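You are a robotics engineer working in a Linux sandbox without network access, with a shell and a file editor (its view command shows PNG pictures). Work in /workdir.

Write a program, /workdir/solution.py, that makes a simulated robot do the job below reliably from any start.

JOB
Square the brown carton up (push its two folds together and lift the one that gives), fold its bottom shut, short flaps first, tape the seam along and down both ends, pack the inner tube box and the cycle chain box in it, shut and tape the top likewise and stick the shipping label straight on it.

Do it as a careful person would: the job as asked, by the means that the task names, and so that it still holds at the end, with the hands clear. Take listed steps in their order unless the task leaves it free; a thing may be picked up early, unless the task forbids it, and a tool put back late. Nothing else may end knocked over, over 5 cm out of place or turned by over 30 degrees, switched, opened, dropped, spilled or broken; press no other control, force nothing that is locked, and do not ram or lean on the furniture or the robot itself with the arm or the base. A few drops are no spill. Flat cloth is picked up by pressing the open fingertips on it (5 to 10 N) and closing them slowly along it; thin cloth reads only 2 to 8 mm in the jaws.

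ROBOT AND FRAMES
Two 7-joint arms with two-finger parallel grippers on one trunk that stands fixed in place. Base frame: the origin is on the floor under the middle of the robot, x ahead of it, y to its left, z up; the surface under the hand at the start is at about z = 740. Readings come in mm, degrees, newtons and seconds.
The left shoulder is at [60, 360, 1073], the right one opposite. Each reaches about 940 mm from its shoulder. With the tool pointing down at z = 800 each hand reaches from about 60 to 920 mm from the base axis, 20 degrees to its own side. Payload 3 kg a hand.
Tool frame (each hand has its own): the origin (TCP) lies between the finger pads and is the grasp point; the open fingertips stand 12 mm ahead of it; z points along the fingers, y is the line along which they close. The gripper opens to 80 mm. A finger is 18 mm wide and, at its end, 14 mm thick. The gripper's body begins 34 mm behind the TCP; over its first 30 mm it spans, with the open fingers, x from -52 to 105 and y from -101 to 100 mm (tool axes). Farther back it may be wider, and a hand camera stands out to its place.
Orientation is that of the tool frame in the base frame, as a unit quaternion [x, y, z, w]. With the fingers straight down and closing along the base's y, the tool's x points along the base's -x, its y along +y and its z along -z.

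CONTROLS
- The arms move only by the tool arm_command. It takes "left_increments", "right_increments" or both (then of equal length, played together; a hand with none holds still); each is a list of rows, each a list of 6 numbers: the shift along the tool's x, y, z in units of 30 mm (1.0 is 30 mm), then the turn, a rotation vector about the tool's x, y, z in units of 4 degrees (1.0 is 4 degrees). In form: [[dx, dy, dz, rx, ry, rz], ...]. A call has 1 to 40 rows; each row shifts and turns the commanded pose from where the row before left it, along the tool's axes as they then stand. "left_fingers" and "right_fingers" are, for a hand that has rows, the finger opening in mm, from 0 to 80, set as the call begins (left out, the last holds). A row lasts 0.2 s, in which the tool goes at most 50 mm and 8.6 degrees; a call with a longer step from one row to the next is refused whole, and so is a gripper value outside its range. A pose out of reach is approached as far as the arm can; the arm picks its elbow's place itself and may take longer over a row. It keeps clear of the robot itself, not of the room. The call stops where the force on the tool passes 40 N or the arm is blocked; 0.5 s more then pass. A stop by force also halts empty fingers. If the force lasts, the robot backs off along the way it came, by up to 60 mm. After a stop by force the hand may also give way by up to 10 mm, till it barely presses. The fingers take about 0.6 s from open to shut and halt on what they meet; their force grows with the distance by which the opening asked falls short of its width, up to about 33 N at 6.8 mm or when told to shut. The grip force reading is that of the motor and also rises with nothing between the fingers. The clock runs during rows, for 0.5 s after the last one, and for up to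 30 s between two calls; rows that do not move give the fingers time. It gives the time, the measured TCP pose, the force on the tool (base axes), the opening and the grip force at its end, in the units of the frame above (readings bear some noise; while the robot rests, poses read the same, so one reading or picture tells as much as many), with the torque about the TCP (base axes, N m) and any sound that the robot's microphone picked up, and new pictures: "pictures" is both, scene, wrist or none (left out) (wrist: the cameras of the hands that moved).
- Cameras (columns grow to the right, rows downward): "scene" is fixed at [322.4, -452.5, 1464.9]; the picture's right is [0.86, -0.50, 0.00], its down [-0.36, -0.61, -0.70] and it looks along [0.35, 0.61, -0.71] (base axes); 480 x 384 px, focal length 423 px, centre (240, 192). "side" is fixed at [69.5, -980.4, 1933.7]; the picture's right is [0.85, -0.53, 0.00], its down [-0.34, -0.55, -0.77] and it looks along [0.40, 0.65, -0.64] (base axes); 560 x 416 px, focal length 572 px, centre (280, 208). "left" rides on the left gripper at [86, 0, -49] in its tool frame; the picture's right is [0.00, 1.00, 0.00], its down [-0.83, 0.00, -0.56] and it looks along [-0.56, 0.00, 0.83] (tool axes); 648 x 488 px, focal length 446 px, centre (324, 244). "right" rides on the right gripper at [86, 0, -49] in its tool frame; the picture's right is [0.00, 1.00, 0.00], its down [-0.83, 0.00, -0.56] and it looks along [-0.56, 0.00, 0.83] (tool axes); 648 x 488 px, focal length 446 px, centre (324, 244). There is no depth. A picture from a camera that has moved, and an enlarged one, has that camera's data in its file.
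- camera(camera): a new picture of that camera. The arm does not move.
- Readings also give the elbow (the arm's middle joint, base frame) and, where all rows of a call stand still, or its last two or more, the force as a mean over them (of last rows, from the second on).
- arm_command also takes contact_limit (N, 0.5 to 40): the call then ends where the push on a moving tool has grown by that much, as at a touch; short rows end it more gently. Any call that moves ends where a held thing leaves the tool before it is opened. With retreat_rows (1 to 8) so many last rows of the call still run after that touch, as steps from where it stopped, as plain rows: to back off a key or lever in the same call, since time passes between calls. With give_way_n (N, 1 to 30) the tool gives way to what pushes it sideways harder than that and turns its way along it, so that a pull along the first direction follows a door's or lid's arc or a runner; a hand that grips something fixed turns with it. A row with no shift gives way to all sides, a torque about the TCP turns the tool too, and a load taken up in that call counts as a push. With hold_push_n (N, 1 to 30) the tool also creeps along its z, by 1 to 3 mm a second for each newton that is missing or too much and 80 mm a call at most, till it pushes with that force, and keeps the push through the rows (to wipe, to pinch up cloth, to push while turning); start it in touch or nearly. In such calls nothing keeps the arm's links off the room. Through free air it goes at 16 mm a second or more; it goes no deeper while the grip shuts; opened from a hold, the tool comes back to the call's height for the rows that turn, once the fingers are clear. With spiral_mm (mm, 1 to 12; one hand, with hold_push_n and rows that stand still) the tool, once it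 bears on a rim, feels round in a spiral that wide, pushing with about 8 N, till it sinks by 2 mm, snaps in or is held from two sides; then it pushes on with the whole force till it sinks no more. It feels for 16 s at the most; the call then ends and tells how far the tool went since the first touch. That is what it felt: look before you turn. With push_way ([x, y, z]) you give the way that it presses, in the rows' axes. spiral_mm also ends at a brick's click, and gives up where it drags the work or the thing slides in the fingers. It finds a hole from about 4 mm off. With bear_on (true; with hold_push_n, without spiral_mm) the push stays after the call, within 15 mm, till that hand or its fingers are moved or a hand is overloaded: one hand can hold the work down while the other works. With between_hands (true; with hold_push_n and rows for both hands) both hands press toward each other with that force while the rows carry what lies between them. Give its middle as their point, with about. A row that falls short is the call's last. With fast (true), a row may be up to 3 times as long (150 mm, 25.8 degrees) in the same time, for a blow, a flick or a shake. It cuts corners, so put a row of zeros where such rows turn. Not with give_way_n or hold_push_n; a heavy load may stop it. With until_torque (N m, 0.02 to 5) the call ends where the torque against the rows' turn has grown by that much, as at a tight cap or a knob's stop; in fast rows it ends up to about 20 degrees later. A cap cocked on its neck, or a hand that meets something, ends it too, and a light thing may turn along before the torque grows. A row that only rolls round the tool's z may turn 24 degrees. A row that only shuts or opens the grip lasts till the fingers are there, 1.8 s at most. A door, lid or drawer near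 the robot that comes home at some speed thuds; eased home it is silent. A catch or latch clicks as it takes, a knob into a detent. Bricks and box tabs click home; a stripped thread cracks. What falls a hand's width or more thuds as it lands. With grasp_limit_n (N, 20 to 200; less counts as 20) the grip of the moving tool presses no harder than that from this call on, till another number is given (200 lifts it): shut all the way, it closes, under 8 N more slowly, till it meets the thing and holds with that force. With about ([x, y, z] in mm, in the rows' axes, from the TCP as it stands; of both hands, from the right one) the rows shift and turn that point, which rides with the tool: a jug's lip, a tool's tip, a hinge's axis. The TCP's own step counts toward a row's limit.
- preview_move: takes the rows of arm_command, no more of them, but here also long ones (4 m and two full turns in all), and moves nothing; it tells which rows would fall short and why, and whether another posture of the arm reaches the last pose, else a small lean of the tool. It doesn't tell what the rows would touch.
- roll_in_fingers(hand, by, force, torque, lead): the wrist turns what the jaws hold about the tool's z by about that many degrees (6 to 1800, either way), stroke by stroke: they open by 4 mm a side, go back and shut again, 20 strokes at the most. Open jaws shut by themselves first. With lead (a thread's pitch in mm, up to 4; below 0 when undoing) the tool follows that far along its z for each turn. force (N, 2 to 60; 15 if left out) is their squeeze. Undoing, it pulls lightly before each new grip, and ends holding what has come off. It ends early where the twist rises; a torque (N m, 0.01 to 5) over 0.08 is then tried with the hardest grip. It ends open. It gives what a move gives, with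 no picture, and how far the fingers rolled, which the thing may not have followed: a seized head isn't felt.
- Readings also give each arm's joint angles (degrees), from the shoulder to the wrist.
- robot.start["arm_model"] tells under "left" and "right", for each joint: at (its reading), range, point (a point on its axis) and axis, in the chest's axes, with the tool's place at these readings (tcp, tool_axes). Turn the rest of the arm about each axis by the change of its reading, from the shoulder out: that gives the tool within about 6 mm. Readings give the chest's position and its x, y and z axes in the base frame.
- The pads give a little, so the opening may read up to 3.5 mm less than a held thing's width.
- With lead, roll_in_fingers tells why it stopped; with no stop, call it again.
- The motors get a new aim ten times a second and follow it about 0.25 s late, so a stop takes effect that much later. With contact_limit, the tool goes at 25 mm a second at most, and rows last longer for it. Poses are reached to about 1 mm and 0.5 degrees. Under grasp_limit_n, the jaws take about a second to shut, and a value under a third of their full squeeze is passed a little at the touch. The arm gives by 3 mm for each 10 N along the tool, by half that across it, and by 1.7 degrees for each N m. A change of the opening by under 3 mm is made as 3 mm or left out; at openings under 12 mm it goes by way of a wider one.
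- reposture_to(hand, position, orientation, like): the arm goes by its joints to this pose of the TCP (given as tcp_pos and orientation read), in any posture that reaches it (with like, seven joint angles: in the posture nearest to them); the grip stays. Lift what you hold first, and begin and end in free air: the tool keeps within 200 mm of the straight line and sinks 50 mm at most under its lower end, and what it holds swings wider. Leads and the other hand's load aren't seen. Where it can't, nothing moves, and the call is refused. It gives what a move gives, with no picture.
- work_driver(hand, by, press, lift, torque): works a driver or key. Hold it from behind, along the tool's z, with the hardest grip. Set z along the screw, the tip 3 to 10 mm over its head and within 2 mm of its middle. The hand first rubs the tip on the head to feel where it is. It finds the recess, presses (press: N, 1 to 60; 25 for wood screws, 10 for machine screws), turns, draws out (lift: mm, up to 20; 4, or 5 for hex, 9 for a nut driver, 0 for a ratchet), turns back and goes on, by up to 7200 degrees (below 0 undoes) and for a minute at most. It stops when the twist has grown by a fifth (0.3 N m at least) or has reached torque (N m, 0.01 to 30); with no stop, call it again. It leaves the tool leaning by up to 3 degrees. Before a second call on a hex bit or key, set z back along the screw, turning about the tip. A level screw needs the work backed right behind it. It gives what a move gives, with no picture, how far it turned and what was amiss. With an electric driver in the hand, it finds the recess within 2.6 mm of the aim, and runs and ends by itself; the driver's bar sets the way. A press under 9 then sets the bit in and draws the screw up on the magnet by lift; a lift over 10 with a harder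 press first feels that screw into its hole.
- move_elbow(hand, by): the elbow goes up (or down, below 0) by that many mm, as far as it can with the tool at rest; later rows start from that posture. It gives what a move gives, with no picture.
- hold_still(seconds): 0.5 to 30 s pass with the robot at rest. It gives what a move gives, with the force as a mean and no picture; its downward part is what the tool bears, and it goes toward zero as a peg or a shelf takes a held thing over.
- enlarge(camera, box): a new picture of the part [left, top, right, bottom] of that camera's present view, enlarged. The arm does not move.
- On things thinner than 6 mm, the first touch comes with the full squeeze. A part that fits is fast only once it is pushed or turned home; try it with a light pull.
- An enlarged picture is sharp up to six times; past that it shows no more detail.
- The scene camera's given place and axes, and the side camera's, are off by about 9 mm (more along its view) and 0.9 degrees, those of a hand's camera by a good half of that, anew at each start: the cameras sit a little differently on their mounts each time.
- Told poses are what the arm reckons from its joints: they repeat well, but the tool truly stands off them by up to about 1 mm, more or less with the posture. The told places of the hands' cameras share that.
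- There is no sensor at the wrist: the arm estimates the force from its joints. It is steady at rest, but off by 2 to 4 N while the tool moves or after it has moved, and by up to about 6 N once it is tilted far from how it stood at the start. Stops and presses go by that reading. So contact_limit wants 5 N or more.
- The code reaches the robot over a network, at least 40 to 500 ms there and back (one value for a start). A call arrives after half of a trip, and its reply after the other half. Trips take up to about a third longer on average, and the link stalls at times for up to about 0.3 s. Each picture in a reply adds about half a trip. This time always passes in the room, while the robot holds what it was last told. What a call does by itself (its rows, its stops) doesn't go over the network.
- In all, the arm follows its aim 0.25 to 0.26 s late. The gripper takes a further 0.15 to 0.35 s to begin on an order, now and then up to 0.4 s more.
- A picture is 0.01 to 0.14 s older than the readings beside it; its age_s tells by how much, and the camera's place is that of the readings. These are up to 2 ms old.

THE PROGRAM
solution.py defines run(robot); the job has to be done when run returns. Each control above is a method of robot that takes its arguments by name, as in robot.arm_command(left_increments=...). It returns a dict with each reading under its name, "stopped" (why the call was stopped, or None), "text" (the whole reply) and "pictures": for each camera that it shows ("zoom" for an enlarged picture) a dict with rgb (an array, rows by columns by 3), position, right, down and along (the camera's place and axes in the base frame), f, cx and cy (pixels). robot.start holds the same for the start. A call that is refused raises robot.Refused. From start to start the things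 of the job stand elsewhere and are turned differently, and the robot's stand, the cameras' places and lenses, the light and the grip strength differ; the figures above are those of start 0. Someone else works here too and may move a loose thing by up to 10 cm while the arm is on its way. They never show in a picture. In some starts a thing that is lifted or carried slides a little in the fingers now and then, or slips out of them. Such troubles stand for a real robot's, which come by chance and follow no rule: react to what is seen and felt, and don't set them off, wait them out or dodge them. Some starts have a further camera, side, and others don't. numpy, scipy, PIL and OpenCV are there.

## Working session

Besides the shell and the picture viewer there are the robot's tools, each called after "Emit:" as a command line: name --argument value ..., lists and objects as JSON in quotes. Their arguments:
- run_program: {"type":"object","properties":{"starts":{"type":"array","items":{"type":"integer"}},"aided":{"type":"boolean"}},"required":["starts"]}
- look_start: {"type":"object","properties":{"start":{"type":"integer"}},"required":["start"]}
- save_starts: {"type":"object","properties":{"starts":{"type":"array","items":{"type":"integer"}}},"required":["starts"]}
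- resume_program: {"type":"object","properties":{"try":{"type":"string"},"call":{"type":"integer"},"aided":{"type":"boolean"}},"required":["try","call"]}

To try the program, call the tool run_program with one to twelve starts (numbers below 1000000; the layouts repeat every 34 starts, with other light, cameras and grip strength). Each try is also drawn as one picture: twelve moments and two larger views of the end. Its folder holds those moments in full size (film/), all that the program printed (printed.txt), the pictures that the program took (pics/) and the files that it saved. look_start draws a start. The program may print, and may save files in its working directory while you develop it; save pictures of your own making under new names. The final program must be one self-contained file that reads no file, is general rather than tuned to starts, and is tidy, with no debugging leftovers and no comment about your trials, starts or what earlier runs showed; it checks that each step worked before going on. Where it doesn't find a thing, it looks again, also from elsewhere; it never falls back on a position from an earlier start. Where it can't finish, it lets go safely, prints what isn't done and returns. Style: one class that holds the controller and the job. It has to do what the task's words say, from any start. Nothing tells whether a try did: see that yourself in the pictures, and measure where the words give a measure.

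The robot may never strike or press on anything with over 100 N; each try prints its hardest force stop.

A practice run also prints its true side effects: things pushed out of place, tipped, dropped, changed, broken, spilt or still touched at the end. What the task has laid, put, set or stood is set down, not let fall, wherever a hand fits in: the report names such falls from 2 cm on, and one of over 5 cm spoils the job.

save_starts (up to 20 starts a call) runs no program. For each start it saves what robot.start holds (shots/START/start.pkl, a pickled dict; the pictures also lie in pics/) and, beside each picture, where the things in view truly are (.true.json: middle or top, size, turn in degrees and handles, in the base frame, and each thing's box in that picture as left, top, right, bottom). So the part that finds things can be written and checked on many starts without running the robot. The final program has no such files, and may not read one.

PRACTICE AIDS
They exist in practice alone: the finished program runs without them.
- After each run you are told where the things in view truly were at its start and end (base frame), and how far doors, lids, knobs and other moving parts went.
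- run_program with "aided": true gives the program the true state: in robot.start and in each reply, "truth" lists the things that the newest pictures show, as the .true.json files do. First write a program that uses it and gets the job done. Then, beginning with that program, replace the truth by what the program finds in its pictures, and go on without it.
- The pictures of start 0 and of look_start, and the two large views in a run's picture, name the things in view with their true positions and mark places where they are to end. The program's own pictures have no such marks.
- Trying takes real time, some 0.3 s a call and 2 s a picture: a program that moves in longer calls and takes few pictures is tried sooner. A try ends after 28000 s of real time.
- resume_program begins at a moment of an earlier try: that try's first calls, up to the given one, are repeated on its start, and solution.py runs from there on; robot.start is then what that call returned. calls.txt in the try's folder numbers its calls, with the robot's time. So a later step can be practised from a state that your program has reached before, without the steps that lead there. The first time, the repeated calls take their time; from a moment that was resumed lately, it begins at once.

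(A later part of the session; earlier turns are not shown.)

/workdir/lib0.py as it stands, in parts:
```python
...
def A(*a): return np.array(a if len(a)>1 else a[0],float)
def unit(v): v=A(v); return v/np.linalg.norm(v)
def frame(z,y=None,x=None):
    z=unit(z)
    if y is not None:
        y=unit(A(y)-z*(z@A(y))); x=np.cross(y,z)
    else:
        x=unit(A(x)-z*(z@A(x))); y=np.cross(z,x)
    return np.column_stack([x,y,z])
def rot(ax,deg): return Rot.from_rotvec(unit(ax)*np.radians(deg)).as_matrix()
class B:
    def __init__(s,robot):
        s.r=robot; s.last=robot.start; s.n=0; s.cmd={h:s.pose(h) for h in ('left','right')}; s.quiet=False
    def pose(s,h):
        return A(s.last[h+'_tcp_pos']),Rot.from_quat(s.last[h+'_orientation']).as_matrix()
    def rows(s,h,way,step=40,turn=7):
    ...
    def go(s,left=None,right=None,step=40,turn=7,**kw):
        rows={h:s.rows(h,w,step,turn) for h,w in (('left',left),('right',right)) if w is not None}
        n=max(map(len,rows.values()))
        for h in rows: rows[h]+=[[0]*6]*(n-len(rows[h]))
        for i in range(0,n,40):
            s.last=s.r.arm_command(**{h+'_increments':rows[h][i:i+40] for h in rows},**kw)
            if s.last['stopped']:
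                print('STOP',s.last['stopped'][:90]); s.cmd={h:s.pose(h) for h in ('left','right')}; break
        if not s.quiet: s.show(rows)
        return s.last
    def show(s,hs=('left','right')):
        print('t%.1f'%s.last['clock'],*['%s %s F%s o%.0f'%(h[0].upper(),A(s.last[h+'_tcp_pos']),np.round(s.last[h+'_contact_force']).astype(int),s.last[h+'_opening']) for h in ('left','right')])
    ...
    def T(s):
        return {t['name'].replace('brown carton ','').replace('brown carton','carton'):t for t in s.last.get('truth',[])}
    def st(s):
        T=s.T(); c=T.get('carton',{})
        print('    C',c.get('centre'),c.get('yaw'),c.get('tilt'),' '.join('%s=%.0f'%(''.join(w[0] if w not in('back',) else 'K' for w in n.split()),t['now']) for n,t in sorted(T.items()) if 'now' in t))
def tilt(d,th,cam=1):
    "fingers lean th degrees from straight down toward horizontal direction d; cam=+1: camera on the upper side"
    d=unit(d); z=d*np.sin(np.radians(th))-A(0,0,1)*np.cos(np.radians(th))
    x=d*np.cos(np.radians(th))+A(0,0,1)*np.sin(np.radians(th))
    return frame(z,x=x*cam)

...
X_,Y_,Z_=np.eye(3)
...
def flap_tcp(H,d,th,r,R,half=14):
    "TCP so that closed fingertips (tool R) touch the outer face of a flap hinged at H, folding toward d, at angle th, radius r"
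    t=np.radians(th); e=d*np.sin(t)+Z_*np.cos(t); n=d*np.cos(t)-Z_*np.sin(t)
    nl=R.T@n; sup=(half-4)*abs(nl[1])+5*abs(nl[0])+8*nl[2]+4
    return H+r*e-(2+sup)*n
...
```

View /workdir/v/b.png

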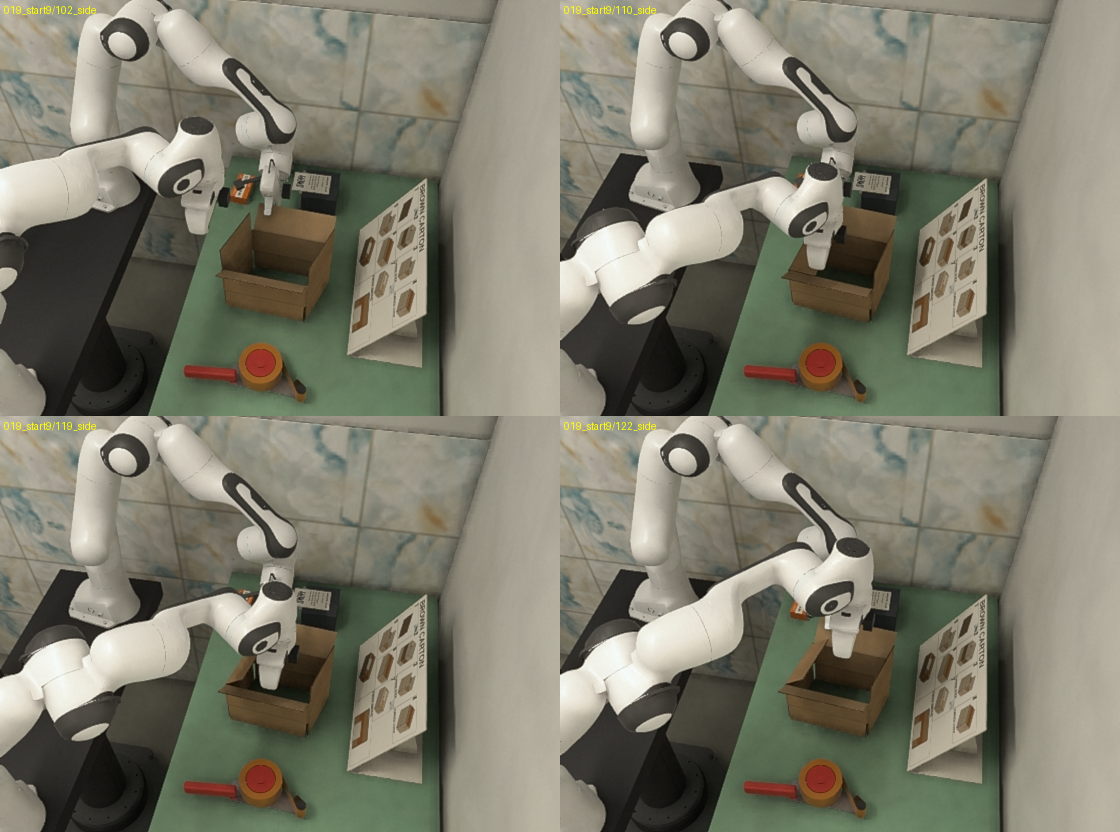

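```bash
cd /workdir
python3 - <<'E'
s=open('lib0.py').read()
s=s.replace("""        if not s.quiet: s.show(rows)""","""        for h in rows:
            e=np.linalg.norm(s.pose(h)[0]-s.cmd[h][0])
            if e>9 and 'hold_push_n' not in kw: print('OFF',h,round(e),'|',' '.join(l for l in s.last['text'].split('\\n') if ':' not in l[:24] or 'short' in l)[:300])
        if not s.quiet: s.show(rows)""")
open('lib0.py','w').write(s)
E
cat lib0.py > solution.py; cat >> solution.py <<'E'
def run(robot):
    b=B(robot); b.quiet=True
    D=frame(-Z_,x=-X_)
    f,k,l,r=b.hinges()
    b.go(left=[(b.cmd['left'][0]+Z_*50,None),(A(615,f[1],1020),D)],left_fingers=50,step=25)
    b.go(left=[(A(615,f[1],965),D)],step=12); b.go(left=[b.cmd['left']]*5,left_fingers=0)
    pl=A(615,f[1],965); pr=b.cmd['right'][0].copy(); pr[2]=965
    b.go(right=[(pr,D)]*2,right_fingers=30); b.go(right=[(pr,D)]*5,right_fingers=0); b.st()
    sh=A(-70,-70,0); pl+=sh; pr+=sh
    b.go(left=[(pl,D)],right=[(pr,D)],step=15); b.st()
    ang=lambda: b.T()['left wall']['now'] if 'left wall' in b.T() else 180-b.T()['back wall']['now']
    for _ in range(2):
        e=150*np.radians(90-ang()); pl[0]-=e/2; pr[0]+=e/2
        b.go(left=[(pl,D)]*2,right=[(pr,D)]*2,step=10); b.st()
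    def sp(a):
        Q=rot(X_,-a); H=A(pl[0],pl[1],907); return (H+Q@(pl-H),Q@D)
    b.go(left=[sp(a) for a in (8,16,24,32,24)],right=[(pr,D)]); b.st()
    b.go(right=[(pr,D)]*4,right_fingers=50); b.go(right=[(pr+Z_*60,D)],step=20); b.pic('side'); b.st()
    f,k,l,r=b.hinges(); d=unit(l-r); R=tilt(d,62,1); H=r+np.cross(Z_,d)*8
    P=lambda a,r=33:(flap_tcp(H,d,a,r,R),R)
    b.go(right=[(P(0)[0]-d*50+Z_*110,R),(P(0)[0]-d*30,R)],right_fingers=80)
    for aa in ((0,20),(20,45),(45,75),(75,100)):
        b.go(right=[P(a) for a in np.linspace(*aa,5)],step=8); b.show(); b.st()
    b.pic('side')
    back=[P(a) for a in (80,60,40,20)]
    b.go(right=back,step=12); b.st()
    b.go(right=back[::-1]+[P(100)],step=12); b.st(); b.go(right=back,step=12); b.st()
    b.go(right=back[::-1]+[P(100)],step=12); b.last=robot.hold_still(seconds=25); b.st(); b.go(right=back,step=12); b.st()
    b.go(right=[(P(0)[0]-d*40,R),(P(0)[0]-d*50+Z_*110,R)]); b.pic('side'); b.st()
E
```

```text
(no output)
```

Emit:
resume_program --try "015_start9" --call 50 --aided true

```text
start 9: the program ran to its end; ended at 194 s after 26 calls; force stops 0; side effects: spares carton front bottom is still touched; picture: runs/020_start9/film.png
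truly, at the start (base frame, mm): brown carton middle [578.0, 195.0, 742.0], turned -90.0 degrees; inner tube box middle [561.0, 505.0, 764.0], turned -116.0 degrees; brown carton inside top [538.0, 195.0, 818.0], turned -90.0 degrees; cycle chain box middle [463.0, 425.0, 756.0], turned -95.0 degrees; shipping label middle [683.0, 435.0, 815.0], turned -90.0 degrees; brown carton back bottom flap middle [494.0, 45.0, 751.0], turned to 0.0 degrees (shut 90.0, open 0.0); brown carton back wall middle [578.0, 45.0, 751.0], turned to 178.0 degrees (shut 90.0, open 0.0); brown carton front bottom flap middle [494.0, 195.0, 742.0], turned to 0.0 degrees (shut 90.0, open 0.0); brown carton left bottom flap middle [498.0, 230.0, 748.0], turned to 0.0 degrees (shut 90.0, open 0.0); brown carton left wall middle [578.0, 230.0, 748.0], turned to 2.0 degrees (shut 90.0, open 0.0); brown carton back top flap middle [662.0, 45.0, 751.0], turned to 0.0 degrees (shut 90.0, open 0.0); brown carton front top flap middle [662.0, 195.0, 742.0], turned to 0.0 degrees (shut 90.0, open 0.0); red tape gun middle [602.0, -183.0, 769.0], turned 5.0 degrees; brown carton left top flap middle [658.0, 230.0, 748.0], turned to 0.0 degrees (shut 90.0, open 0.0)
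truly, at the end (base frame, mm): brown carton middle [545.0, 76.0, 862.0], turned -179.0 degrees; inner tube box middle [561.0, 505.0, 764.0], turned -116.0 degrees; brown carton inside top [545.0, 5.0, 911.0], turned -179.0 degrees; cycle chain box middle [463.0, 425.0, 756.0], turned -95.0 degrees; shipping label middle [683.0, 435.0, 815.0], turned -90.0 degrees; brown carton front bottom flap middle [544.0, 97.0, 942.0], turned to -15.7 degrees (shut 90.0, open 0.0); brown carton right bottom flap middle [449.0, 5.0, 940.0], turned to 43.2 degrees (shut 90.0, open 0.0); brown carton left bottom flap middle [647.0, 12.0, 952.0], turned to -0.3 degrees (shut 90.0, open 0.0); brown carton back bottom flap middle [525.0, -67.0, 965.0], turned to -4.3 degrees (shut 90.0, open 0.0); brown carton left wall middle [647.0, 1.0, 873.0], turned to 82.0 degrees (shut 90.0, open 0.0); brown carton right wall middle [424.0, -1.0, 871.0], turned to 82.0 degrees (shut 90.0, open 0.0); brown carton front top flap middle [546.0, 64.0, 779.0], turned to 1.3 degrees (shut 90.0, open 0.0); brown carton back wall middle [526.0, -75.0, 882.0], turned to 98.0 degrees (shut 90.0, open 0.0); brown carton left top flap middle [649.0, -9.0, 794.0], turned to -0.2 degrees (shut 90.0, open 0.0); brown carton right top flap middle [425.0, -12.0, 791.0], turned to 0.3 degrees (shut 90.0, open 0.0); brown carton back top flap middle [527.0, -86.0, 799.0], turned to 0.2 degrees (shut 90.0, open 0.0)
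truly, parts that move: brown carton back bottom flap turns from 90 (shut) to 0 (open) degrees: 0 at the start, -4.3 to 0 on the way, -4.3 at the end; brown carton back wall turns from 90 (shut) to 0 (open) degrees: 178 at the start, 77.3 to 178 on the way, 98 at the end; brown carton front bottom flap turns from 90 (shut) to 0 (open) degrees: 0 at the start, -23.6 to 0 on the way, -15.7 at the end; brown carton left bottom flap turns from 90 (shut) to 0 (open) degrees: 0 at the start, -0.3 to 0 on the way, -0.3 at the end; brown carton left wall turns from 90 (shut) to 0 (open) degrees: 2 at the start, 2 to 102.7 on the way, 82 at the end; brown carton back top flap turns from 90 (shut) to 0 (open) degrees: 0 at the start, -1.1 to 0.4 on the way, 0.2 at the end; brown carton front top flap turns from 90 (shut) to 0 (open) degrees: 0 at the start, -0.5 to 10.6 on the way, 1.3 at the end; brown carton left top flap turns from 90 (shut) to 0 (open) degrees: 0 at the start, -0.2 to 0 on the way, -0.2 at the end
    C [620.0, 148.0, 862.0] 180.0 90 Kbf=-2 Ktf=-1 Kw=96 fbf=-1 ftf=1 lbf=0 ltf=-0 lw=84 rbf=0 rtf=0 rw=84
    C [551.0, 78.0, 862.0] 180.0 90 Kbf=-2 Ktf=0 Kw=96 fbf=-1 ftf=-0 lbf=0 ltf=-0 lw=84 rbf=0 rw=84
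    C [543.0, 78.0, 862.0] 180.0 90 Kbf=-2 Ktf=0 Kw=90 fbf=-1 ftf=-0 lbf=0 ltf=-0 lw=90 rbf=0 rw=90
    C [543.0, 78.0, 862.0] 180.0 90 Kbf=-2 Ktf=0 Kw=90 fbf=-1 ftf=-0 lbf=0 ltf=-0 lw=90 rbf=0 rw=90
    C [542.0, 79.0, 862.0] 180.0 89 Kbf=-2 Ktf=0 Kw=89 fbf=-24 ftf=0 lbf=0 ltf=-0 lw=91 rbf=0 rw=91
    C [543.0, 74.0, 862.0] -180.0 80 Kbf=-4 Ktf=0 Kw=102 fbf=-14 ftf=-0 lbf=-0 ltf=-0 lw=78 rbf=0 rw=78
t147.5 L [537.5 102.9 956. ] F[-1  1  1] o3 R [413.3  14.7 949.5] F[-2  1 -4] o80
    C [543.0, 74.0, 862.0] -180.0 80 Kbf=-4 Ktf=0 Kw=91 fbf=-13 ftf=-0 lbf=-0 ltf=-0 lw=89 rbf=0 rw=89
t149.3 L [538.9 103.2 956. ] F[3 0 2] o3 R [426.6  15.9 948.7] F[-6  3 -3] o80
    C [545.0, 74.0, 862.0] -179.0 80 Kbf=-4 Ktf=0 Kw=86 fbf=-13 ftf=-0 lbf=-0 ltf=-0 lw=94 rbf=10 rw=94
t151.2 L [539.4 103.3 955.7] F[5 0 2] o3 R [441.7  16.  939.4] F[-5  3  2] o80
    C [547.0, 76.0, 861.0] -179.0 81 Kbf=-4 Ktf=0 Kw=77 fbf=-14 ftf=-0 lbf=-0 ltf=-0 lw=103 rbf=27 rw=103
t153.0 L [538.8 103.4 955.7] F[3 0 1] o3 R [450.8  16.1 928.8] F[-3  3 14] o80
    C [547.0, 78.0, 861.0] -179.0 84 Kbf=-4 Ktf=0 Kw=78 fbf=-17 ftf=7 lbf=-0 ltf=-0 lw=102 rbf=59 rw=102
    C [544.0, 75.0, 862.0] -179.0 82 Kbf=-4 Ktf=0 Kw=99 fbf=-15 ftf=1 lbf=-0 ltf=-0 lw=81 rbf=29 rw=81
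    C [545.0, 80.0, 861.0] -179.0 88 Kbf=-4 Ktf=0 Kw=84 fbf=-21 ftf=11 lbf=-0 ltf=-0 lw=96 rbf=72 rw=96
    C [545.0, 76.0, 861.0] -179.0 82 Kbf=-4 Ktf=0 Kw=100 fbf=-16 ftf=1 lbf=-0 ltf=-0 lw=80 rbf=35 rw=80
    C [545.0, 80.0, 861.0] -178.0 88 Kbf=-4 Ktf=0 Kw=83 fbf=-21 ftf=10 lbf=-0 ltf=-0 lw=97 rbf=74 rw=97
    C [545.0, 76.0, 861.0] -179.0 82 Kbf=-4 Ktf=0 Kw=98 fbf=-16 ftf=1 lbf=-0 ltf=-0 lw=82 rbf=43 rw=82
    C [545.0, 76.0, 862.0] -179.0 82 Kbf=-4 Ktf=0 Kw=98 fbf=-16 ftf=1 lbf=-0 ltf=-0 lw=82 rbf=43 rw=82
```

```bash
cd /workdir
tail -6 runs/018_start9/calls.txt
cat lib0.py > solution.py; cat >> solution.py <<'E'
def run(robot):
    b=B(robot); b.quiet=True
    b.last=robot.hold_still(seconds=30); b.st()
    p,R=b.cmd['right']; b.go(right=[(p,R)]*4,right_fingers=30); b.go(right=[(p-R[:,2]*50,R)],step=25); b.last=robot.hold_still(seconds=1); b.st()
    for i in range(4): b.last=robot.hold_still(seconds=30); b.st()
    p,R=b.cmd['left']; b.go(left=[(p,R)]*4,left_fingers=30); b.go(left=[(p-R[:,2]*50,R)],step=25); b.last=robot.hold_still(seconds=1); b.st()
    b.last=robot.hold_still(seconds=20); b.st()
E
```

```text
64 152.7 s arm_command
65 155.6 s arm_command
66 157.6 s arm_command
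67 161.4 s arm_command
68 162.8 s arm_command
69 163.2 s camera
```

Emit:
resume_program --try "018_start9" --call 66 --aided true

```text
start 9: the program ran to its end; ended at 345 s after 12 calls; force stops 0; side effects: spares carton front bottom is still touched; picture: runs/021_start9/film.png
truly, at the start (base frame, mm): brown carton middle [578.0, 195.0, 742.0], turned -90.0 degrees; inner tube box middle [561.0, 505.0, 764.0], turned -116.0 degrees; brown carton inside top [538.0, 195.0, 818.0], turned -90.0 degrees; cycle chain box middle [463.0, 425.0, 756.0], turned -95.0 degrees; shipping label middle [683.0, 435.0, 815.0], turned -90.0 degrees; brown carton back bottom flap middle [494.0, 45.0, 751.0], turned to 0.0 degrees (shut 90.0, open 0.0); brown carton back wall middle [578.0, 45.0, 751.0], turned to 178.0 degrees (shut 90.0, open 0.0); brown carton front bottom flap middle [494.0, 195.0, 742.0], turned to 0.0 degrees (shut 90.0, open 0.0); brown carton left bottom flap middle [498.0, 230.0, 748.0], turned to 0.0 degrees (shut 90.0, open 0.0); brown carton left wall middle [578.0, 230.0, 748.0], turned to 2.0 degrees (shut 90.0, open 0.0); brown carton back top flap middle [662.0, 45.0, 751.0], turned to 0.0 degrees (shut 90.0, open 0.0); brown carton front top flap middle [662.0, 195.0, 742.0], turned to 0.0 degrees (shut 90.0, open 0.0); red tape gun middle [602.0, -183.0, 769.0], turned 5.0 degrees; brown carton left top flap middle [658.0, 230.0, 748.0], turned to 0.0 degrees (shut 90.0, open 0.0)
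truly, at the end (base frame, mm): brown carton middle [664.0, 184.0, 856.0], turned 177.0 degrees; inner tube box middle [561.0, 505.0, 764.0], turned -116.0 degrees; brown carton inside top [660.0, 124.0, 918.0], turned 177.0 degrees; cycle chain box middle [463.0, 425.0, 756.0], turned -95.0 degrees; shipping label middle [683.0, 435.0, 815.0], turned -90.0 degrees; brown carton front bottom flap middle [666.0, 235.0, 910.0], turned to -55.1 degrees (shut 90.0, open 0.0); brown carton right bottom flap middle [532.0, 146.0, 955.0], turned to -1.3 degrees (shut 90.0, open 0.0); brown carton right wall middle [532.0, 120.0, 880.0], turned to 77.4 degrees (shut 90.0, open 0.0); red tape gun middle [602.0, -184.0, 769.0], turned 5.0 degrees; brown carton back top flap middle [622.0, 18.0, 824.0], turned to 1.1 degrees (shut 90.0, open 0.0); brown carton back wall middle [623.0, 44.0, 903.0], turned to 102.6 degrees (shut 90.0, open 0.0); brown carton front top flap middle [662.0, 157.0, 776.0], turned to -0.1 degrees (shut 90.0, open 0.0); brown carton back bottom flap middle [623.0, 37.0, 978.0], turned to -52.9 degrees (shut 90.0, open 0.0); brown carton right top flap middle [530.0, 95.0, 804.0], turned to 0.3 degrees (shut 90.0, open 0.0); brown carton left bottom flap middle [756.0, 132.0, 956.0], turned to 0.0 degrees (shut 90.0, open 0.0); brown carton left wall middle [755.0, 107.0, 880.0], turned to 77.4 degrees (shut 90.0, open 0.0)
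truly, parts that move: brown carton back bottom flap turns from 90 (shut) to 0 (open) degrees: 0 at the start, -90.2 to 1.4 on the way, -52.9 at the end; brown carton back wall turns from 90 (shut) to 0 (open) degrees: 178 at the start, 56.3 to 178 on the way, 102.6 at the end; brown carton front bottom flap turns from 90 (shut) to 0 (open) degrees: 0 at the start, -91 to 3.1 on the way, -55.1 at the end; brown carton left bottom flap turns from 90 (shut) to 0 (open) degrees: 0 at the start, 0 to 0 on the way, 0 at the end; brown carton left wall turns from 90 (shut) to 0 (open) degrees: 2 at the start, 2 to 123.7 on the way, 77.4 at the end; brown carton back top flap turns from 90 (shut) to 0 (open) degrees: 0 at the start, -0.7 to 1.7 on the way, 1.1 at the end; brown carton front top flap turns from 90 (shut) to 0 (open) degrees: 0 at the start, -1.9 to 5.9 on the way, -0.1 at the end; brown carton left top flap turns from 90 (shut) to 0 (open) degrees: 0 at the start, -0.2 to 0 on the way, -0.2 at the end
    C [663.0, 145.0, 861.0] 176.0 90 Kbf=-90 Ktf=2 Kw=106 fbf=-91 ftf=2 lbf=0 lw=74 rbf=-1 rtf=0 rw=74
    C [661.0, 145.0, 861.0] 175.0 87 Kbf=-53 Ktf=1 Kw=102 fbf=-88 ftf=-2 lbf=0 lw=78 rbf=-1 rtf=0 rw=78
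    C [661.0, 145.0, 861.0] 175.0 87 Kbf=-53 Ktf=1 Kw=102 fbf=-88 ftf=-2 lbf=0 lw=78 rbf=-1 rtf=0 rw=78
    C [661.0, 145.0, 861.0] 175.0 87 Kbf=-53 Ktf=1 Kw=102 fbf=-88 ftf=-2 lbf=0 lw=78 rbf=-1 rtf=0 rw=78
    C [661.0, 145.0, 861.0] 175.0 87 Kbf=-53 Ktf=1 Kw=102 fbf=-88 ftf=-2 lbf=0 lw=78 rbf=-1 rtf=0 rw=78
    C [662.0, 145.0, 861.0] 175.0 87 Kbf=-53 Ktf=1 Kw=102 fbf=-88 ftf=-2 lbf=0 lw=78 rbf=-1 rtf=0 rw=78
    C [664.0, 184.0, 856.0] 177.0 71 Kbf=-53 Ktf=1 Kw=103 fbf=-55 ftf=-0 lbf=0 ltf=-0 lw=77 rbf=-1 rtf=0 rw=77
    C [664.0, 184.0, 856.0] 177.0 71 Kbf=-53 Ktf=1 Kw=103 fbf=-55 ftf=-0 lbf=0 ltf=-0 lw=77 rbf=-1 rtf=0 rw=77
```

```bash
cd /workdir
cat lib0.py > solution.py; cat >> solution.py <<'E'
def run(robot):
    b=B(robot); b.quiet=True
    D=frame(-Z_,x=-X_); p=A(578,100,790)
    b.go(right=[(p+Z_*150,D),(p,D)],right_fingers=60,pictures='scene'); b.st()
    F=lambda: np.round(b.last['right_contact_force'],1)
    b.go(right=[(p,D)]*3); print('free',F())
    b.go(right=[(p-Z_*10,D)]*3); print('free',F())
    for z in (764,760,756):
        p[2]=z; b.go(right=[(p,D)]*4,step=5); print('z',b.pose('right')[0],F())
        for dx in (12,12,-12,-12):
            p=p+X_*dx; b.go(right=[(p,D)]*3,step=4); print('  ',b.pose('right')[0],F(),b.T()['carton']['centre'])
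    b.go(right=[(p+Z_*30,D)],step=8)
    p=A(578,-90,770); D=frame(-Z_,x=-X_)
    b.go(right=[(A(430,60,790),D)],step=20); p=A(430,60,752)
    b.go(right=[(p,D)],step=6); p[2]=747; b.go(right=[(p,D)]*4,step=5); print('table',b.pose('right')[0],F())
    for dy in (12,12,-12,-12):
        p=p+Y_*dy; b.go(right=[(p,D)]*3,step=4); print('  ',b.pose('right')[0],F())
    b.go(right=[(p+Z_*60,D)],step=10)
E
```

```text
(no output)
```

Emit:
run_program --starts '[9]' --aided true

```text
start 9: the program ran to its end; ended at 51 s after 27 calls; force stops 0; side effects: none; picture: runs/022_start9/film.png
truly, at the start (base frame, mm): brown carton middle [578.0, 195.0, 742.0], turned -90.0 degrees; inner tube box middle [561.0, 505.0, 764.0], turned -116.0 degrees; brown carton inside top [538.0, 195.0, 818.0], turned -90.0 degrees; cycle chain box middle [463.0, 425.0, 756.0], turned -95.0 degrees; shipping label middle [683.0, 435.0, 815.0], turned -90.0 degrees; brown carton back bottom flap middle [494.0, 45.0, 751.0], turned to 0.0 degrees (shut 90.0, open 0.0); brown carton back wall middle [578.0, 45.0, 751.0], turned to 178.0 degrees (shut 90.0, open 0.0); brown carton front bottom flap middle [494.0, 195.0, 742.0], turned to 0.0 degrees (shut 90.0, open 0.0); brown carton left bottom flap middle [498.0, 230.0, 748.0], turned to 0.0 degrees (shut 90.0, open 0.0); brown carton left wall middle [578.0, 230.0, 748.0], turned to 2.0 degrees (shut 90.0, open 0.0); brown carton back top flap middle [662.0, 45.0, 751.0], turned to 0.0 degrees (shut 90.0, open 0.0); brown carton front top flap middle [662.0, 195.0, 742.0], turned to 0.0 degrees (shut 90.0, open 0.0); red tape gun middle [602.0, -183.0, 769.0], turned 5.0 degrees; brown carton left top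 flap middle [658.0, 230.0, 748.0], turned to 0.0 degrees (shut 90.0, open 0.0)
truly, at the end (base frame, mm): brown carton middle [576.0, 196.0, 742.0], turned -90.0 degrees; inner tube box middle [561.0, 505.0, 764.0], turned -116.0 degrees; brown carton inside top [536.0, 196.0, 818.0], turned -90.0 degrees; cycle chain box middle [463.0, 425.0, 756.0], turned -95.0 degrees; shipping label middle [683.0, 435.0, 815.0], turned -90.0 degrees; brown carton back bottom flap middle [492.0, 46.0, 751.0], turned to 0.0 degrees (shut 90.0, open 0.0); brown carton right bottom flap middle [495.0, 11.0, 744.0], turned to -0.0 degrees (shut 90.0, open 0.0); brown carton back wall middle [575.0, 46.0, 751.0], turned to 178.0 degrees (shut 90.0, open 0.0); brown carton front bottom flap middle [492.0, 196.0, 742.0], turned to 0.0 degrees (shut 90.0, open 0.0); brown carton left bottom flap middle [496.0, 231.0, 748.0], turned to 0.0 degrees (shut 90.0, open 0.0); brown carton left wall middle [576.0, 231.0, 748.0], turned to 2.0 degrees (shut 90.0, open 0.0); brown carton back top flap middle [659.0, 46.0, 751.0], turned to 0.0 degrees (shut 90.0, open 0.0); brown carton front top flap middle [660.0, 196.0, 742.0], turned to 0.0 degrees (shut 90.0, open 0.0); brown carton left top flap middle [656.0, 231.0, 748.0], turned to 0.0 degrees (shut 90.0, open 0.0); red tape gun middle [602.0, -183.0, 769.0], turned 5.0 degrees
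truly, parts that move: brown carton back bottom flap turns from 90 (shut) to 0 (open) degrees: 0 at the start, 0 to 0 on the way, 0 at the end; brown carton back wall turns from 90 (shut) to 0 (open) degrees: 178 at the start, 178 to 178 on the way, 178 at the end; brown carton front bottom flap turns from 90 (shut) to 0 (open) degrees: 0 at the start, 0 to 0 on the way, 0 at the end; brown carton left bottom flap turns from 90 (shut) to 0 (open) degrees: 0 at the start, 0 to 0 on the way, 0 at the end; brown carton left wall turns from 90 (shut) to 0 (open) degrees: 2 at the start, 2 to 2 on the way, 2 at the end; brown carton back top flap turns from 90 (shut) to 0 (open) degrees: 0 at the start, 0 to 0 on the way, 0 at the end; brown carton front top flap turns from 90 (shut) to 0 (open) degrees: 0 at the start, 0 to 0 on the way, 0 at the end; brown carton left top flap turns from 90 (shut) to 0 (open) degrees: 0 at the start, 0 to 0 on the way, 0 at the end
    C [578.0, 195.0, 742.0] -90.0 0 Kbf=0 Ktf=0 Kw=178 fbf=0 ftf=0 lbf=0 ltf=0 lw=2
free [ 2.3  0.5 -1.5]
free [ 1.8 -0.7 -1.8]
z [578.2  99.6 765.3] [ 1.1 -1.3  0.8]
   [590.4  99.6 765.3] [-0.2  0.  -0.1] [583.0, 195.0, 742.0]
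   [602.3  98.5 765.2] [1.9 0.2 1.2] [589.0, 195.0, 742.0]
   [590.   99.1 765. ] [ 1.8 -1.4  1.4] [582.0, 195.0, 742.0]
   [579.2  99.4 765.3] [ 4.4 -1.4  1.2] [576.0, 196.0, 742.0]
z [579.1  99.4 765.3] [ 2.8 -4.2  8.5]
   [588.8 101.3 765.1] [-2.1 -1.6  8.3] [586.0, 198.0, 742.0]
   [600.9 101.1 765. ] [-3.3 -0.1  8.3] [598.0, 198.0, 742.0]
   [592.7  99.8 765.2] [ 4.8 -2.   5.8] [590.0, 196.0, 742.0]
   [580.8  99.6 765.4] [ 5.7 -1.9  5.6] [578.0, 196.0, 742.0]
OFF right 10 | right joints allow a turn about the tool's z of: [100.0, -280.0]
z [580.7  99.7 765.3] [ 2.3 -4.5 13.6]
OFF right 10 | right joints allow a turn about the tool's z of: [100.0, -280.0]
   [588.1 102.5 765. ] [-6.8 -0.8 14.7] [586.0, 199.0, 742.0]
OFF right 10 | right joints allow a turn about the tool's z of: [100.0, -270.0]
   [600.1 102.4 765. ] [-6.3  0.8 13.1] [597.0, 199.0, 742.0]
OFF right 10 | right joints allow a turn about the tool's z of: [100.0, -280.0]
   [594.4 100.6 765.1] [ 7.5 -0.3 11.6] [592.0, 197.0, 742.0]
OFF right 10 | right joints allow a turn about the tool's z of: [100.0, -280.0]
   [581.6  99.8 765.2] [ 7.4  0.9 13.1] [579.0, 196.0, 742.0]
table [430.4  59.2 752.6] [-3.2 -5.1  9.9]
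   [430.7  72.4 752.6] [-0.7 -3.2 11.9]
   [430.6  84.3 752.4] [-1.2 -3.4 11.3]
   [430.4  76.5 752.6] [2.7 9.9 7.9]
   [429.8  62.5 752.5] [-0.9  1.1 10.8]
```

```bash
cd /workdir
python3 - <<'E'
s=open('lib0.py').read()
s=s.replace("if e>9 and","if e>14 and")
s+='''
def sind(a): return np.sin(np.radians(a))
def cosd(a): return np.cos(np.radians(a))
def _grip(s,h,w,n=5): s.go(**{h:[s.cmd[h]]*n,h+'_fingers':w})
B.grip=_grip
def square(b):
    c=b.T()['carton']; u=rot(Z_,c['yaw'])@X_; Bp=A(c['centre'])-u*111.5; Bp[2]=754.5; Ap=Bp+u*374
    RL=frame(-Z_,x=-u); RR=frame(-Z_,x=u)
    L0=Bp-u*9.5; R0=Ap+u*9.5
    b.go(left=[(L0-u*8+Z_*120,RL),(L0-u*8+Z_*25,RL)],right=[(R0+u*8+Z_*120,RR),(R0+u*8+Z_*25,RR)],left_fingers=40,right_fingers=40)
    b.go(left=[(L0-u*8,RL),(L0+u*6,RL)],right=[(R0+u*8,RR),(R0-u*6,RR)],step=6); b.show()
    for phs in ((4,8,12,16,20),(25,30,35,40,45,50),(55,60,65,70,75),(80,85,90,95,100,105)):
        Lw=[];Rw=[]
        for ph in phs:
            sq=np.interp(ph,[10,30],[6,2]); a=np.interp(ph,[20,90],[150,142]); cot=cosd(ph)/sind(ph)
            fold=Bp+u*(152-152*cosd(ph))
            back=max(9.5,52-57*cot,52-94*cot)
            Lw.append((fold-u*(back-sq),RL)); Rw.append((R0-u*(sq+max(0,-cot)*-8)+Z_*(a*sind(ph)-3),RR))
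        b.go(left=Lw,right=Rw,step=8); b.show(); b.st()
    b.last=b.r.hold_still(seconds=5)
    b.go(left=[(Lw[-1][0]-u*60,RL),(Lw[-1][0]-u*60+Z_*200,RL)],right=[(Rw[-1][0]+u*40+Z_*15,RR),(Rw[-1][0]+u*70+Z_*100,RR)],step=15)
    b.pic('side'); b.st()
'''
open('lib0.py','w').write(s)
E
cat lib0.py > solution.py; cat >> solution.py <<'E'
def run(robot):
    b=B(robot); b.quiet=True
    b.pic('side'); square(b)
    T=b.T(); H=A(T['back bottom flap']['pivot']); u=rot(Z_,T['carton']['yaw'])@X_; v=np.cross(Z_,u)
    g=H-v*(75-14); R=frame(v,x=u)
    b.go(right=[(g-v*70+Z_*90,rot(u,-45)@R),(g-v*50,R)],left=[(A(400,400,1120),None)],right_fingers=70); print(b.last['right_joint angles'])
    b.go(right=[(g,R)],step=10); b.grip('right',0); b.st()
    W=A(597,80,968)
    way=[(g+Z_*60,R)]+[(g+Z_*(60+(1045-60-g[2])*sind(min(90,a*2)))+(W-g)*A(1,1,0)*a/90,rot(u,-a)@R) for a in range(10,91,10)]
    b.go(right=way,step=20,turn=5); b.pic('side'); b.st()
    R=frame(-Z_,x=-Y_); b.go(right=[(W+Z_*30,R),(W,R)],step=10); b.show(); b.st()
    d=-Y_; RL=tilt(d,62,1); H=A(W[0]-66,W[1]+111.5,903)
    P=lambda a,r:(flap_tcp(H,d,a,r,RL),RL)
    b.go(left=[(P(0,45)[0]-d*110+Z_*60,RL),(P(0,45)[0]-d*100,RL)],left_fingers=80); b.show(); print(b.last['left_joint angles'])
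    b.go(left=[P(0,45)],step=10); b.show(); b.st()
    for aa in ((0,15),(15,30),(30,60),(60,90),(90,115)):
        b.go(left=[P(a,np.interp(a,[30,70],[45,34])) for a in np.linspace(*aa,5)],step=8); b.show(); b.st()
    b.pic('side')
E
```

```text
(no output)
```

Emit:
run_program --starts '[9]' --aided true

```text
start 9: the program ran to its end; ended at 64 s after 24 calls; force stops 4, the hardest at 66 N; side effects: spares gun was pushed out of place; picture: runs/023_start9/film.png
truly, at the start (base frame, mm): brown carton middle [578.0, 195.0, 742.0], turned -90.0 degrees; inner tube box middle [561.0, 505.0, 764.0], turned -116.0 degrees; brown carton inside top [538.0, 195.0, 818.0], turned -90.0 degrees; cycle chain box middle [463.0, 425.0, 756.0], turned -95.0 degrees; shipping label middle [683.0, 435.0, 815.0], turned -90.0 degrees; brown carton back bottom flap middle [494.0, 45.0, 751.0], turned to 0.0 degrees (shut 90.0, open 0.0); brown carton back wall middle [578.0, 45.0, 751.0], turned to 178.0 degrees (shut 90.0, open 0.0); brown carton front bottom flap middle [494.0, 195.0, 742.0], turned to 0.0 degrees (shut 90.0, open 0.0); brown carton left bottom flap middle [498.0, 230.0, 748.0], turned to 0.0 degrees (shut 90.0, open 0.0); brown carton left wall middle [578.0, 230.0, 748.0], turned to 2.0 degrees (shut 90.0, open 0.0); brown carton back top flap middle [662.0, 45.0, 751.0], turned to 0.0 degrees (shut 90.0, open 0.0); brown carton front top flap middle [662.0, 195.0, 742.0], turned to 0.0 degrees (shut 90.0, open 0.0); red tape gun middle [602.0, -183.0, 769.0], turned 5.0 degrees; brown carton left top flap middle [658.0, 230.0, 748.0], turned to 0.0 degrees (shut 90.0, open 0.0)
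truly, at the end (base frame, mm): brown carton middle [580.0, 73.0, 742.0], turned -89.0 degrees; inner tube box middle [561.0, 505.0, 764.0], turned -116.0 degrees; brown carton inside top [540.0, 73.0, 818.0], turned -89.0 degrees; cycle chain box middle [463.0, 425.0, 756.0], turned -95.0 degrees; shipping label middle [683.0, 435.0, 815.0], turned -90.0 degrees; brown carton left bottom flap middle [499.0, 107.0, 748.0], turned to 0.2 degrees (shut 90.0, open 0.0); brown carton left wall middle [579.0, 108.0, 748.0], turned to 2.0 degrees (shut 90.0, open 0.0); brown carton front bottom flap middle [496.0, 72.0, 742.0], turned to 0.0 degrees (shut 90.0, open 0.0); brown carton left top flap middle [659.0, 109.0, 748.0], turned to 0.2 degrees (shut 90.0, open 0.0); brown carton front top flap middle [663.0, 74.0, 742.0], turned to 0.1 degrees (shut 90.0, open 0.0); brown carton back wall middle [581.0, -77.0, 751.0], turned to 178.0 degrees (shut 90.0, open 0.0); brown carton back top flap middle [665.0, -76.0, 751.0], turned to 0.4 degrees (shut 90.0, open 0.0); brown carton back bottom flap middle [497.0, -78.0, 751.0], turned to 0.4 degrees (shut 90.0, open 0.0); label feeder middle [709.0, 435.0, 777.0], turned -90.0 degrees; carton leaflet middle [947.0, 120.0, 873.0], turned -90.0 degrees; red tape gun middle [603.0, -250.0, 769.0], turned 3.0 degrees
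truly, parts that move: brown carton back bottom flap turns from 90 (shut) to 0 (open) degrees: 0 at the start, 0 to 0.4 on the way, 0.4 at the end; brown carton back wall turns from 90 (shut) to 0 (open) degrees: 178 at the start, 178 to 178 on the way, 178 at the end; brown carton front bottom flap turns from 90 (shut) to 0 (open) degrees: 0 at the start, 0 to 0 on the way, 0 at the end; brown carton left bottom flap turns from 90 (shut) to 0 (open) degrees: 0 at the start, 0 to 0.2 on the way, 0.2 at the end; brown carton left wall turns from 90 (shut) to 0 (open) degrees: 2 at the start, 2 to 2 on the way, 2 at the end; brown carton back top flap turns from 90 (shut) to 0 (open) degrees: 0 at the start, 0 to 0.4 on the way, 0.4 at the end; brown carton front top flap turns from 90 (shut) to 0 (open) degrees: 0 at the start, 0 to 0.1 on the way, 0.1 at the end; brown carton left top flap turns from 90 (shut) to 0 (open) degrees: 0 at the start, 0 to 0.2 on the way, 0.2 at the end
.0, 189.0, 756.0] -90.0 8 Kbf=0 Ktf=0 Kw=178 fbf=0 ftf=0 lbf=0 ltf=0 lw=2
STOP stopped in row 9 (left hand): the force on the tool passed its limit at 43 N (the readings
t12.1 L [577.8 282.6 754.6] F[1 1 0] o40 R [580.8 -89.7 845. ] F[ 2 -2 -1] o40
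    C [579.0, 164.0, 742.0] -90.0 0 Kbf=0 Ktf=0 Kw=178 fbf=-0 ftf=0 lbf=0 ltf=0 lw=2
t14.6 L [578.6 229.9 754.4] F[1 3 0] o40 R [578.4 -75.3 890.4] F[ 2  0 -3] o40
    C [580.0, 111.0, 742.0] -89.0 0 Kbf=0 Ktf=0 Kw=178 fbf=0 ftf=0 lbf=0 ltf=0 lw=2
t17.0 L [578.7 191.8 754.4] F[1 3 0] o40 R [578.7 -77.7 888.9] F[ 0  1 -1] o40
    C [580.0, 73.0, 742.0] -89.0 0 Kbf=0 Ktf=0 Kw=178 fbf=0 ftf=0 lbf=0 ltf=0 lw=2
    C [580.0, 73.0, 742.0] -89.0 0 Kbf=0 Ktf=0 Kw=178 fbf=0 ftf=0 lbf=0 ltf=0 lw=2
STOP stopped in row 13 (right hand): the force on the tool passed its limit at 66 N (the readin
[51.1, 29.6, 6.0, 148.6, -124.2, 76.8, 86.7]
STOP stopped in row 3 (right hand): the force on the tool passed its limit at 60 N (the reading
    C [580.0, 73.0, 742.0] -89.0 0 Kbf=0 Ktf=0 Kw=178 fbf=0 ftf=0 lbf=0 ltf=0 lw=2
STOP stopped in row 3 (right hand): the force on the tool passed its limit at 48 N (the reading
    C [580.0, 73.0, 742.0] -89.0 0 Kbf=0 Ktf=0 Kw=178 fbf=0 ftf=0 lbf=0 ltf=0 lw=2
t44.6 L [ 399.9  401.7 1120.2] F[0 0 1] o40 R [595.   79.8 970.3] F[ 1 -1 -3] o0
    C [580.0, 73.0, 742.0] -89.0 0 Kbf=0 Ktf=0 Kw=178 fbf=0 ftf=0 lbf=0 ltf=0 lw=2
t51.0 L [531.1 306.9 948.1] F[0 0 3] o80 R [595.   79.7 970.2] F[ 1  0 -1] o0
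[12.3, 11.4, -26.0, 133.3, 66.2, 78.8, 35.0]
t53.8 L [531.1 207.5 948.2] F[0 1 2] o80 R [595.2  79.8 970.1] F[ 3  0 -1] o0
    C [580.0, 73.0, 742.0] -89.0 0 Kbf=0 Ktf=0 Kw=178 fbf=0 ftf=0 lbf=0 ltf=0 lw=2
t55.7 L [531.4 194.3 951.1] F[0 0 2] o80 R [595.1  79.8 970.1] F[ 2  1 -2] o0
    C [580.0, 73.0, 742.0] -89.0 0 Kbf=0 Ktf=0 Kw=178 fbf=0 ftf=0 lbf=0 ltf=0 lw=2
t57.6 L [531.1 181.1 949.1] F[-1  1  2] o80 R [595.2  79.7 970.1] F[ 3  1 -2] o0
    C [580.0, 73.0, 742.0] -89.0 0 Kbf=0 Ktf=0 Kw=178 fbf=0 ftf=0 lbf=0 ltf=0 lw=2
t59.4 L [530.9 167.5 934.3] F[1 1 3] o80 R [595.2  79.8 970.1] F[ 2  1 -2] o0
    C [580.0, 73.0, 742.0] -89.0 0 Kbf=0 Ktf=0 Kw=178 fbf=0 ftf=0 lbf=0 ltf=0 lw=2
t61.2 L [531.5 157.7 917.6] F[-1  1  2] o80 R [595.1  79.7 970.2] F[ 2  0 -2] o0
    C [580.0, 73.0, 742.0] -89.0 0 Kbf=0 Ktf=0 Kw=178 fbf=0 ftf=0 lbf=0 ltf=0 lw=2
t63.0 L [531.3 155.8 899.1] F[0 1 3] o80 R [595.1  79.7 970.2] F[ 2  0 -2] o0
    C [580.0, 73.0, 742.0] -89.0 0 Kbf=0 Ktf=0 Kw=178 fbf=0 ftf=0 lbf=0 ltf=0 lw=2
```

```bash
cd /workdir; head -6 runs/023_start9/printed.txt | cut -c1-200; echo; sed -n '/^def run/,$p' runs/009_start9/solution.py; cut -c1-150 runs/009_start9/printed.txt | head -24
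```

```text
t6.9 L [577.8 312.4 755.3] F[1 9 2] o40 R [578.7 -74.6 754.9] F[ 1 -8 -2] o40
t9.5 L [578.  306.3 755. ] F[ 3 10  1] o40 R [579.  -77.1 803.4] F[  1 -11  -2] o40
    C [578.0, 189.0, 756.0] -90.0 8 Kbf=0 Ktf=0 Kw=178 fbf=0 ftf=0 lbf=0 ltf=0 lw=2
STOP stopped in row 9 (left hand): the force on the tool passed its limit at 43 N (the readings
t12.1 L [577.8 282.6 754.6] F[1 1 0] o40 R [580.8 -89.7 845. ] F[ 2 -2 -1] o40
    C [579.0, 164.0, 742.0] -90.0 0 Kbf=0 Ktf=0 Kw=178 fbf=-0 ftf=0 lbf=0 ltf=0 lw=2

def run(robot):
    b=B(robot)
    u=A(0,-1,0); c=A(578,195,740)
    Bp=c-110*u; Ap=c+260*u
    RL=tilt(u,0,-1); RR=tilt(-u,0,-1)
    z=A(0,0,1)
    b.go(left=[(Bp-22*u+120*z,RL)],right=[(Ap+22*u+120*z,RR)],left_fingers=40,right_fingers=40,pictures='scene'); b.st()
    b.go(left=[(Bp-22*u+14*z,RL)],right=[(Ap+22*u+14*z,RR)],step=10); b.st()
    b.go(left=[(Bp-13*u+14*z,RL)],right=[(Ap+13*u+14*z,RR)],step=5); b.st()
    for d in (2,5,8,12,20,30):
        b.go(right=[(Ap+(13-d)*u+14*z,RR)],step=2); b.st()
    robot.camera(camera='side')
t3.3 L [578.3 326.5 860.9] F[1 0 2] o40 R [576.9 -87.3 860.4] F[ 1  0 -1] o40
    C [578.0, 195.0, 742.0] -90.0 0 Kbf=0 Ktf=0 Kw=178 fbf=0 ftf=0 lbf=0 ltf=0 lw=2
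t6.5 L [578.2 327.5 753.9] F[ 1 -1  1] o40 R [578.7 -87.7 753.4] F[ 1 -2 -4] o40
    C [578.0, 195.0, 742.0] -90.0 0 Kbf=0 Ktf=0 Kw=178 fbf=0 ftf=0 lbf=0 ltf=0 lw=2
t7.7 L [577.8 317.6 753.8] F[2 0 0] o40 R [578.3 -78.2 753.5] F[ 2 -2 -2] o40
    C [578.0, 195.0, 742.0] -90.0 0 Kbf=0 Ktf=0 Kw=178 fbf=0 ftf=0 lbf=0 ltf=0 lw=2
t9.0 L [577.8 317.6 753.8] F[2 0 1] o40 R [577.9 -76.  753.6] F[ 1 -2 -2] o40
    C [578.0, 195.0, 742.0] -90.0 0 Kbf=0 Ktf=0 Kw=178 fbf=0 ftf=0 lbf=0 ltf=0 lw=2
t10.2 L [577.8 317.8 753.8] F[2 0 1] o40 R [578.1 -72.8 753.6] F[ 1 -2 -3] o40
    C [578.0, 196.0, 742.0] -90.0 0 Kbf=0 Ktf=0 Kw=178 fbf=0 ftf=0 lbf=0 ltf=0 lw=2
t11.4 L [577.8 317.6 753.8] F[2 0 1] o40 R [577.9 -70.  754.1] F[ 3 -1 -2] o40
    C [578.0, 199.0, 742.0] -90.0 0 Kbf=0 Ktf=0 Kw=178 fbf=0 ftf=0 lbf=0 ltf=0 lw=2
t12.8 L [577.5 319.1 753.7] F[2 3 1] o40 R [578.  -67.7 754.2] F[ 0 -6 -2] o40
    C [577.0, 201.0, 742.0] -90.0 0 Kbf=0 Ktf=0 Kw=178 fbf=0 ftf=0 lbf=0 ltf=0 lw=2
t14.7 L [577.7 323.6 753.9] F[ 2 14  2] o40 R [578.8 -63.1 753.7] F[  2 -16   0] o40
    C [578.0, 205.0, 742.0] -90.0 0 Kbf=0 Ktf=0 Kw=178 fbf=0 ftf=0 lbf=0 ltf=0 lw=2
t17.2 L [578.2 330.4 754.7] F[ 1 28  3] o40 R [579.2 -56.  753.2] F[  1 -33   4] o40
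    C [578.0, 212.0, 742.0] -90.0 0 Kbf=0 Ktf=0 Kw=178 fbf=0 ftf=0 lbf=0 ltf=0 lw=2
```

```bash
cd /workdir
python3 - <<'E'
s=open('lib0.py').read()
s=s.replace("s.cmd={h:s.pose(h) for h in ('left','right')}; break","s.cmd={h:s.pose(h) for h in ('left','right')}\n                if not kw.get('contact_limit') and s.abort: s.show(); s.pic('side'); s.st(); raise SystemExit\n                break")
s=s.replace("s.quiet=False","s.quiet=False; s.abort=True")
s=s.replace("Bp=A(c['centre'])-u*111.5; Bp[2]=754.5; Ap=Bp+u*374","Bp=A(c['centre'])-u*110; Bp[2]=754.5; Ap=Bp+u*370.3")
s=s.replace("(L0+u*6,RL)","(L0+u*11,RL)").replace("(R0-u*6,RR)","(R0-u*11,RR)")
s=s.replace("sq=np.interp(ph,[10,30],[6,2])","sq=np.interp(ph,[8,20,35],[11,6,2])").replace("(152-152*cosd(ph))","(150-150*cosd(ph))").replace("(4,8,12,16,20),(25,30,35,40,45,50)","(3,6,9),(12,16,20),(25,30,35),(40,45,50)")
s+='''
def run(robot):
    try: main(robot)
    except SystemExit: print('aborted')
'''
open('lib0.py','w').write(s)
t=open('solution.py').read(); t=t[t.rindex('def run(robot):'):].replace('def run(','def main(')
open('exp.py','w').write(t)
E
cat lib0.py exp.py > solution.py
```

```text
(no output)
```

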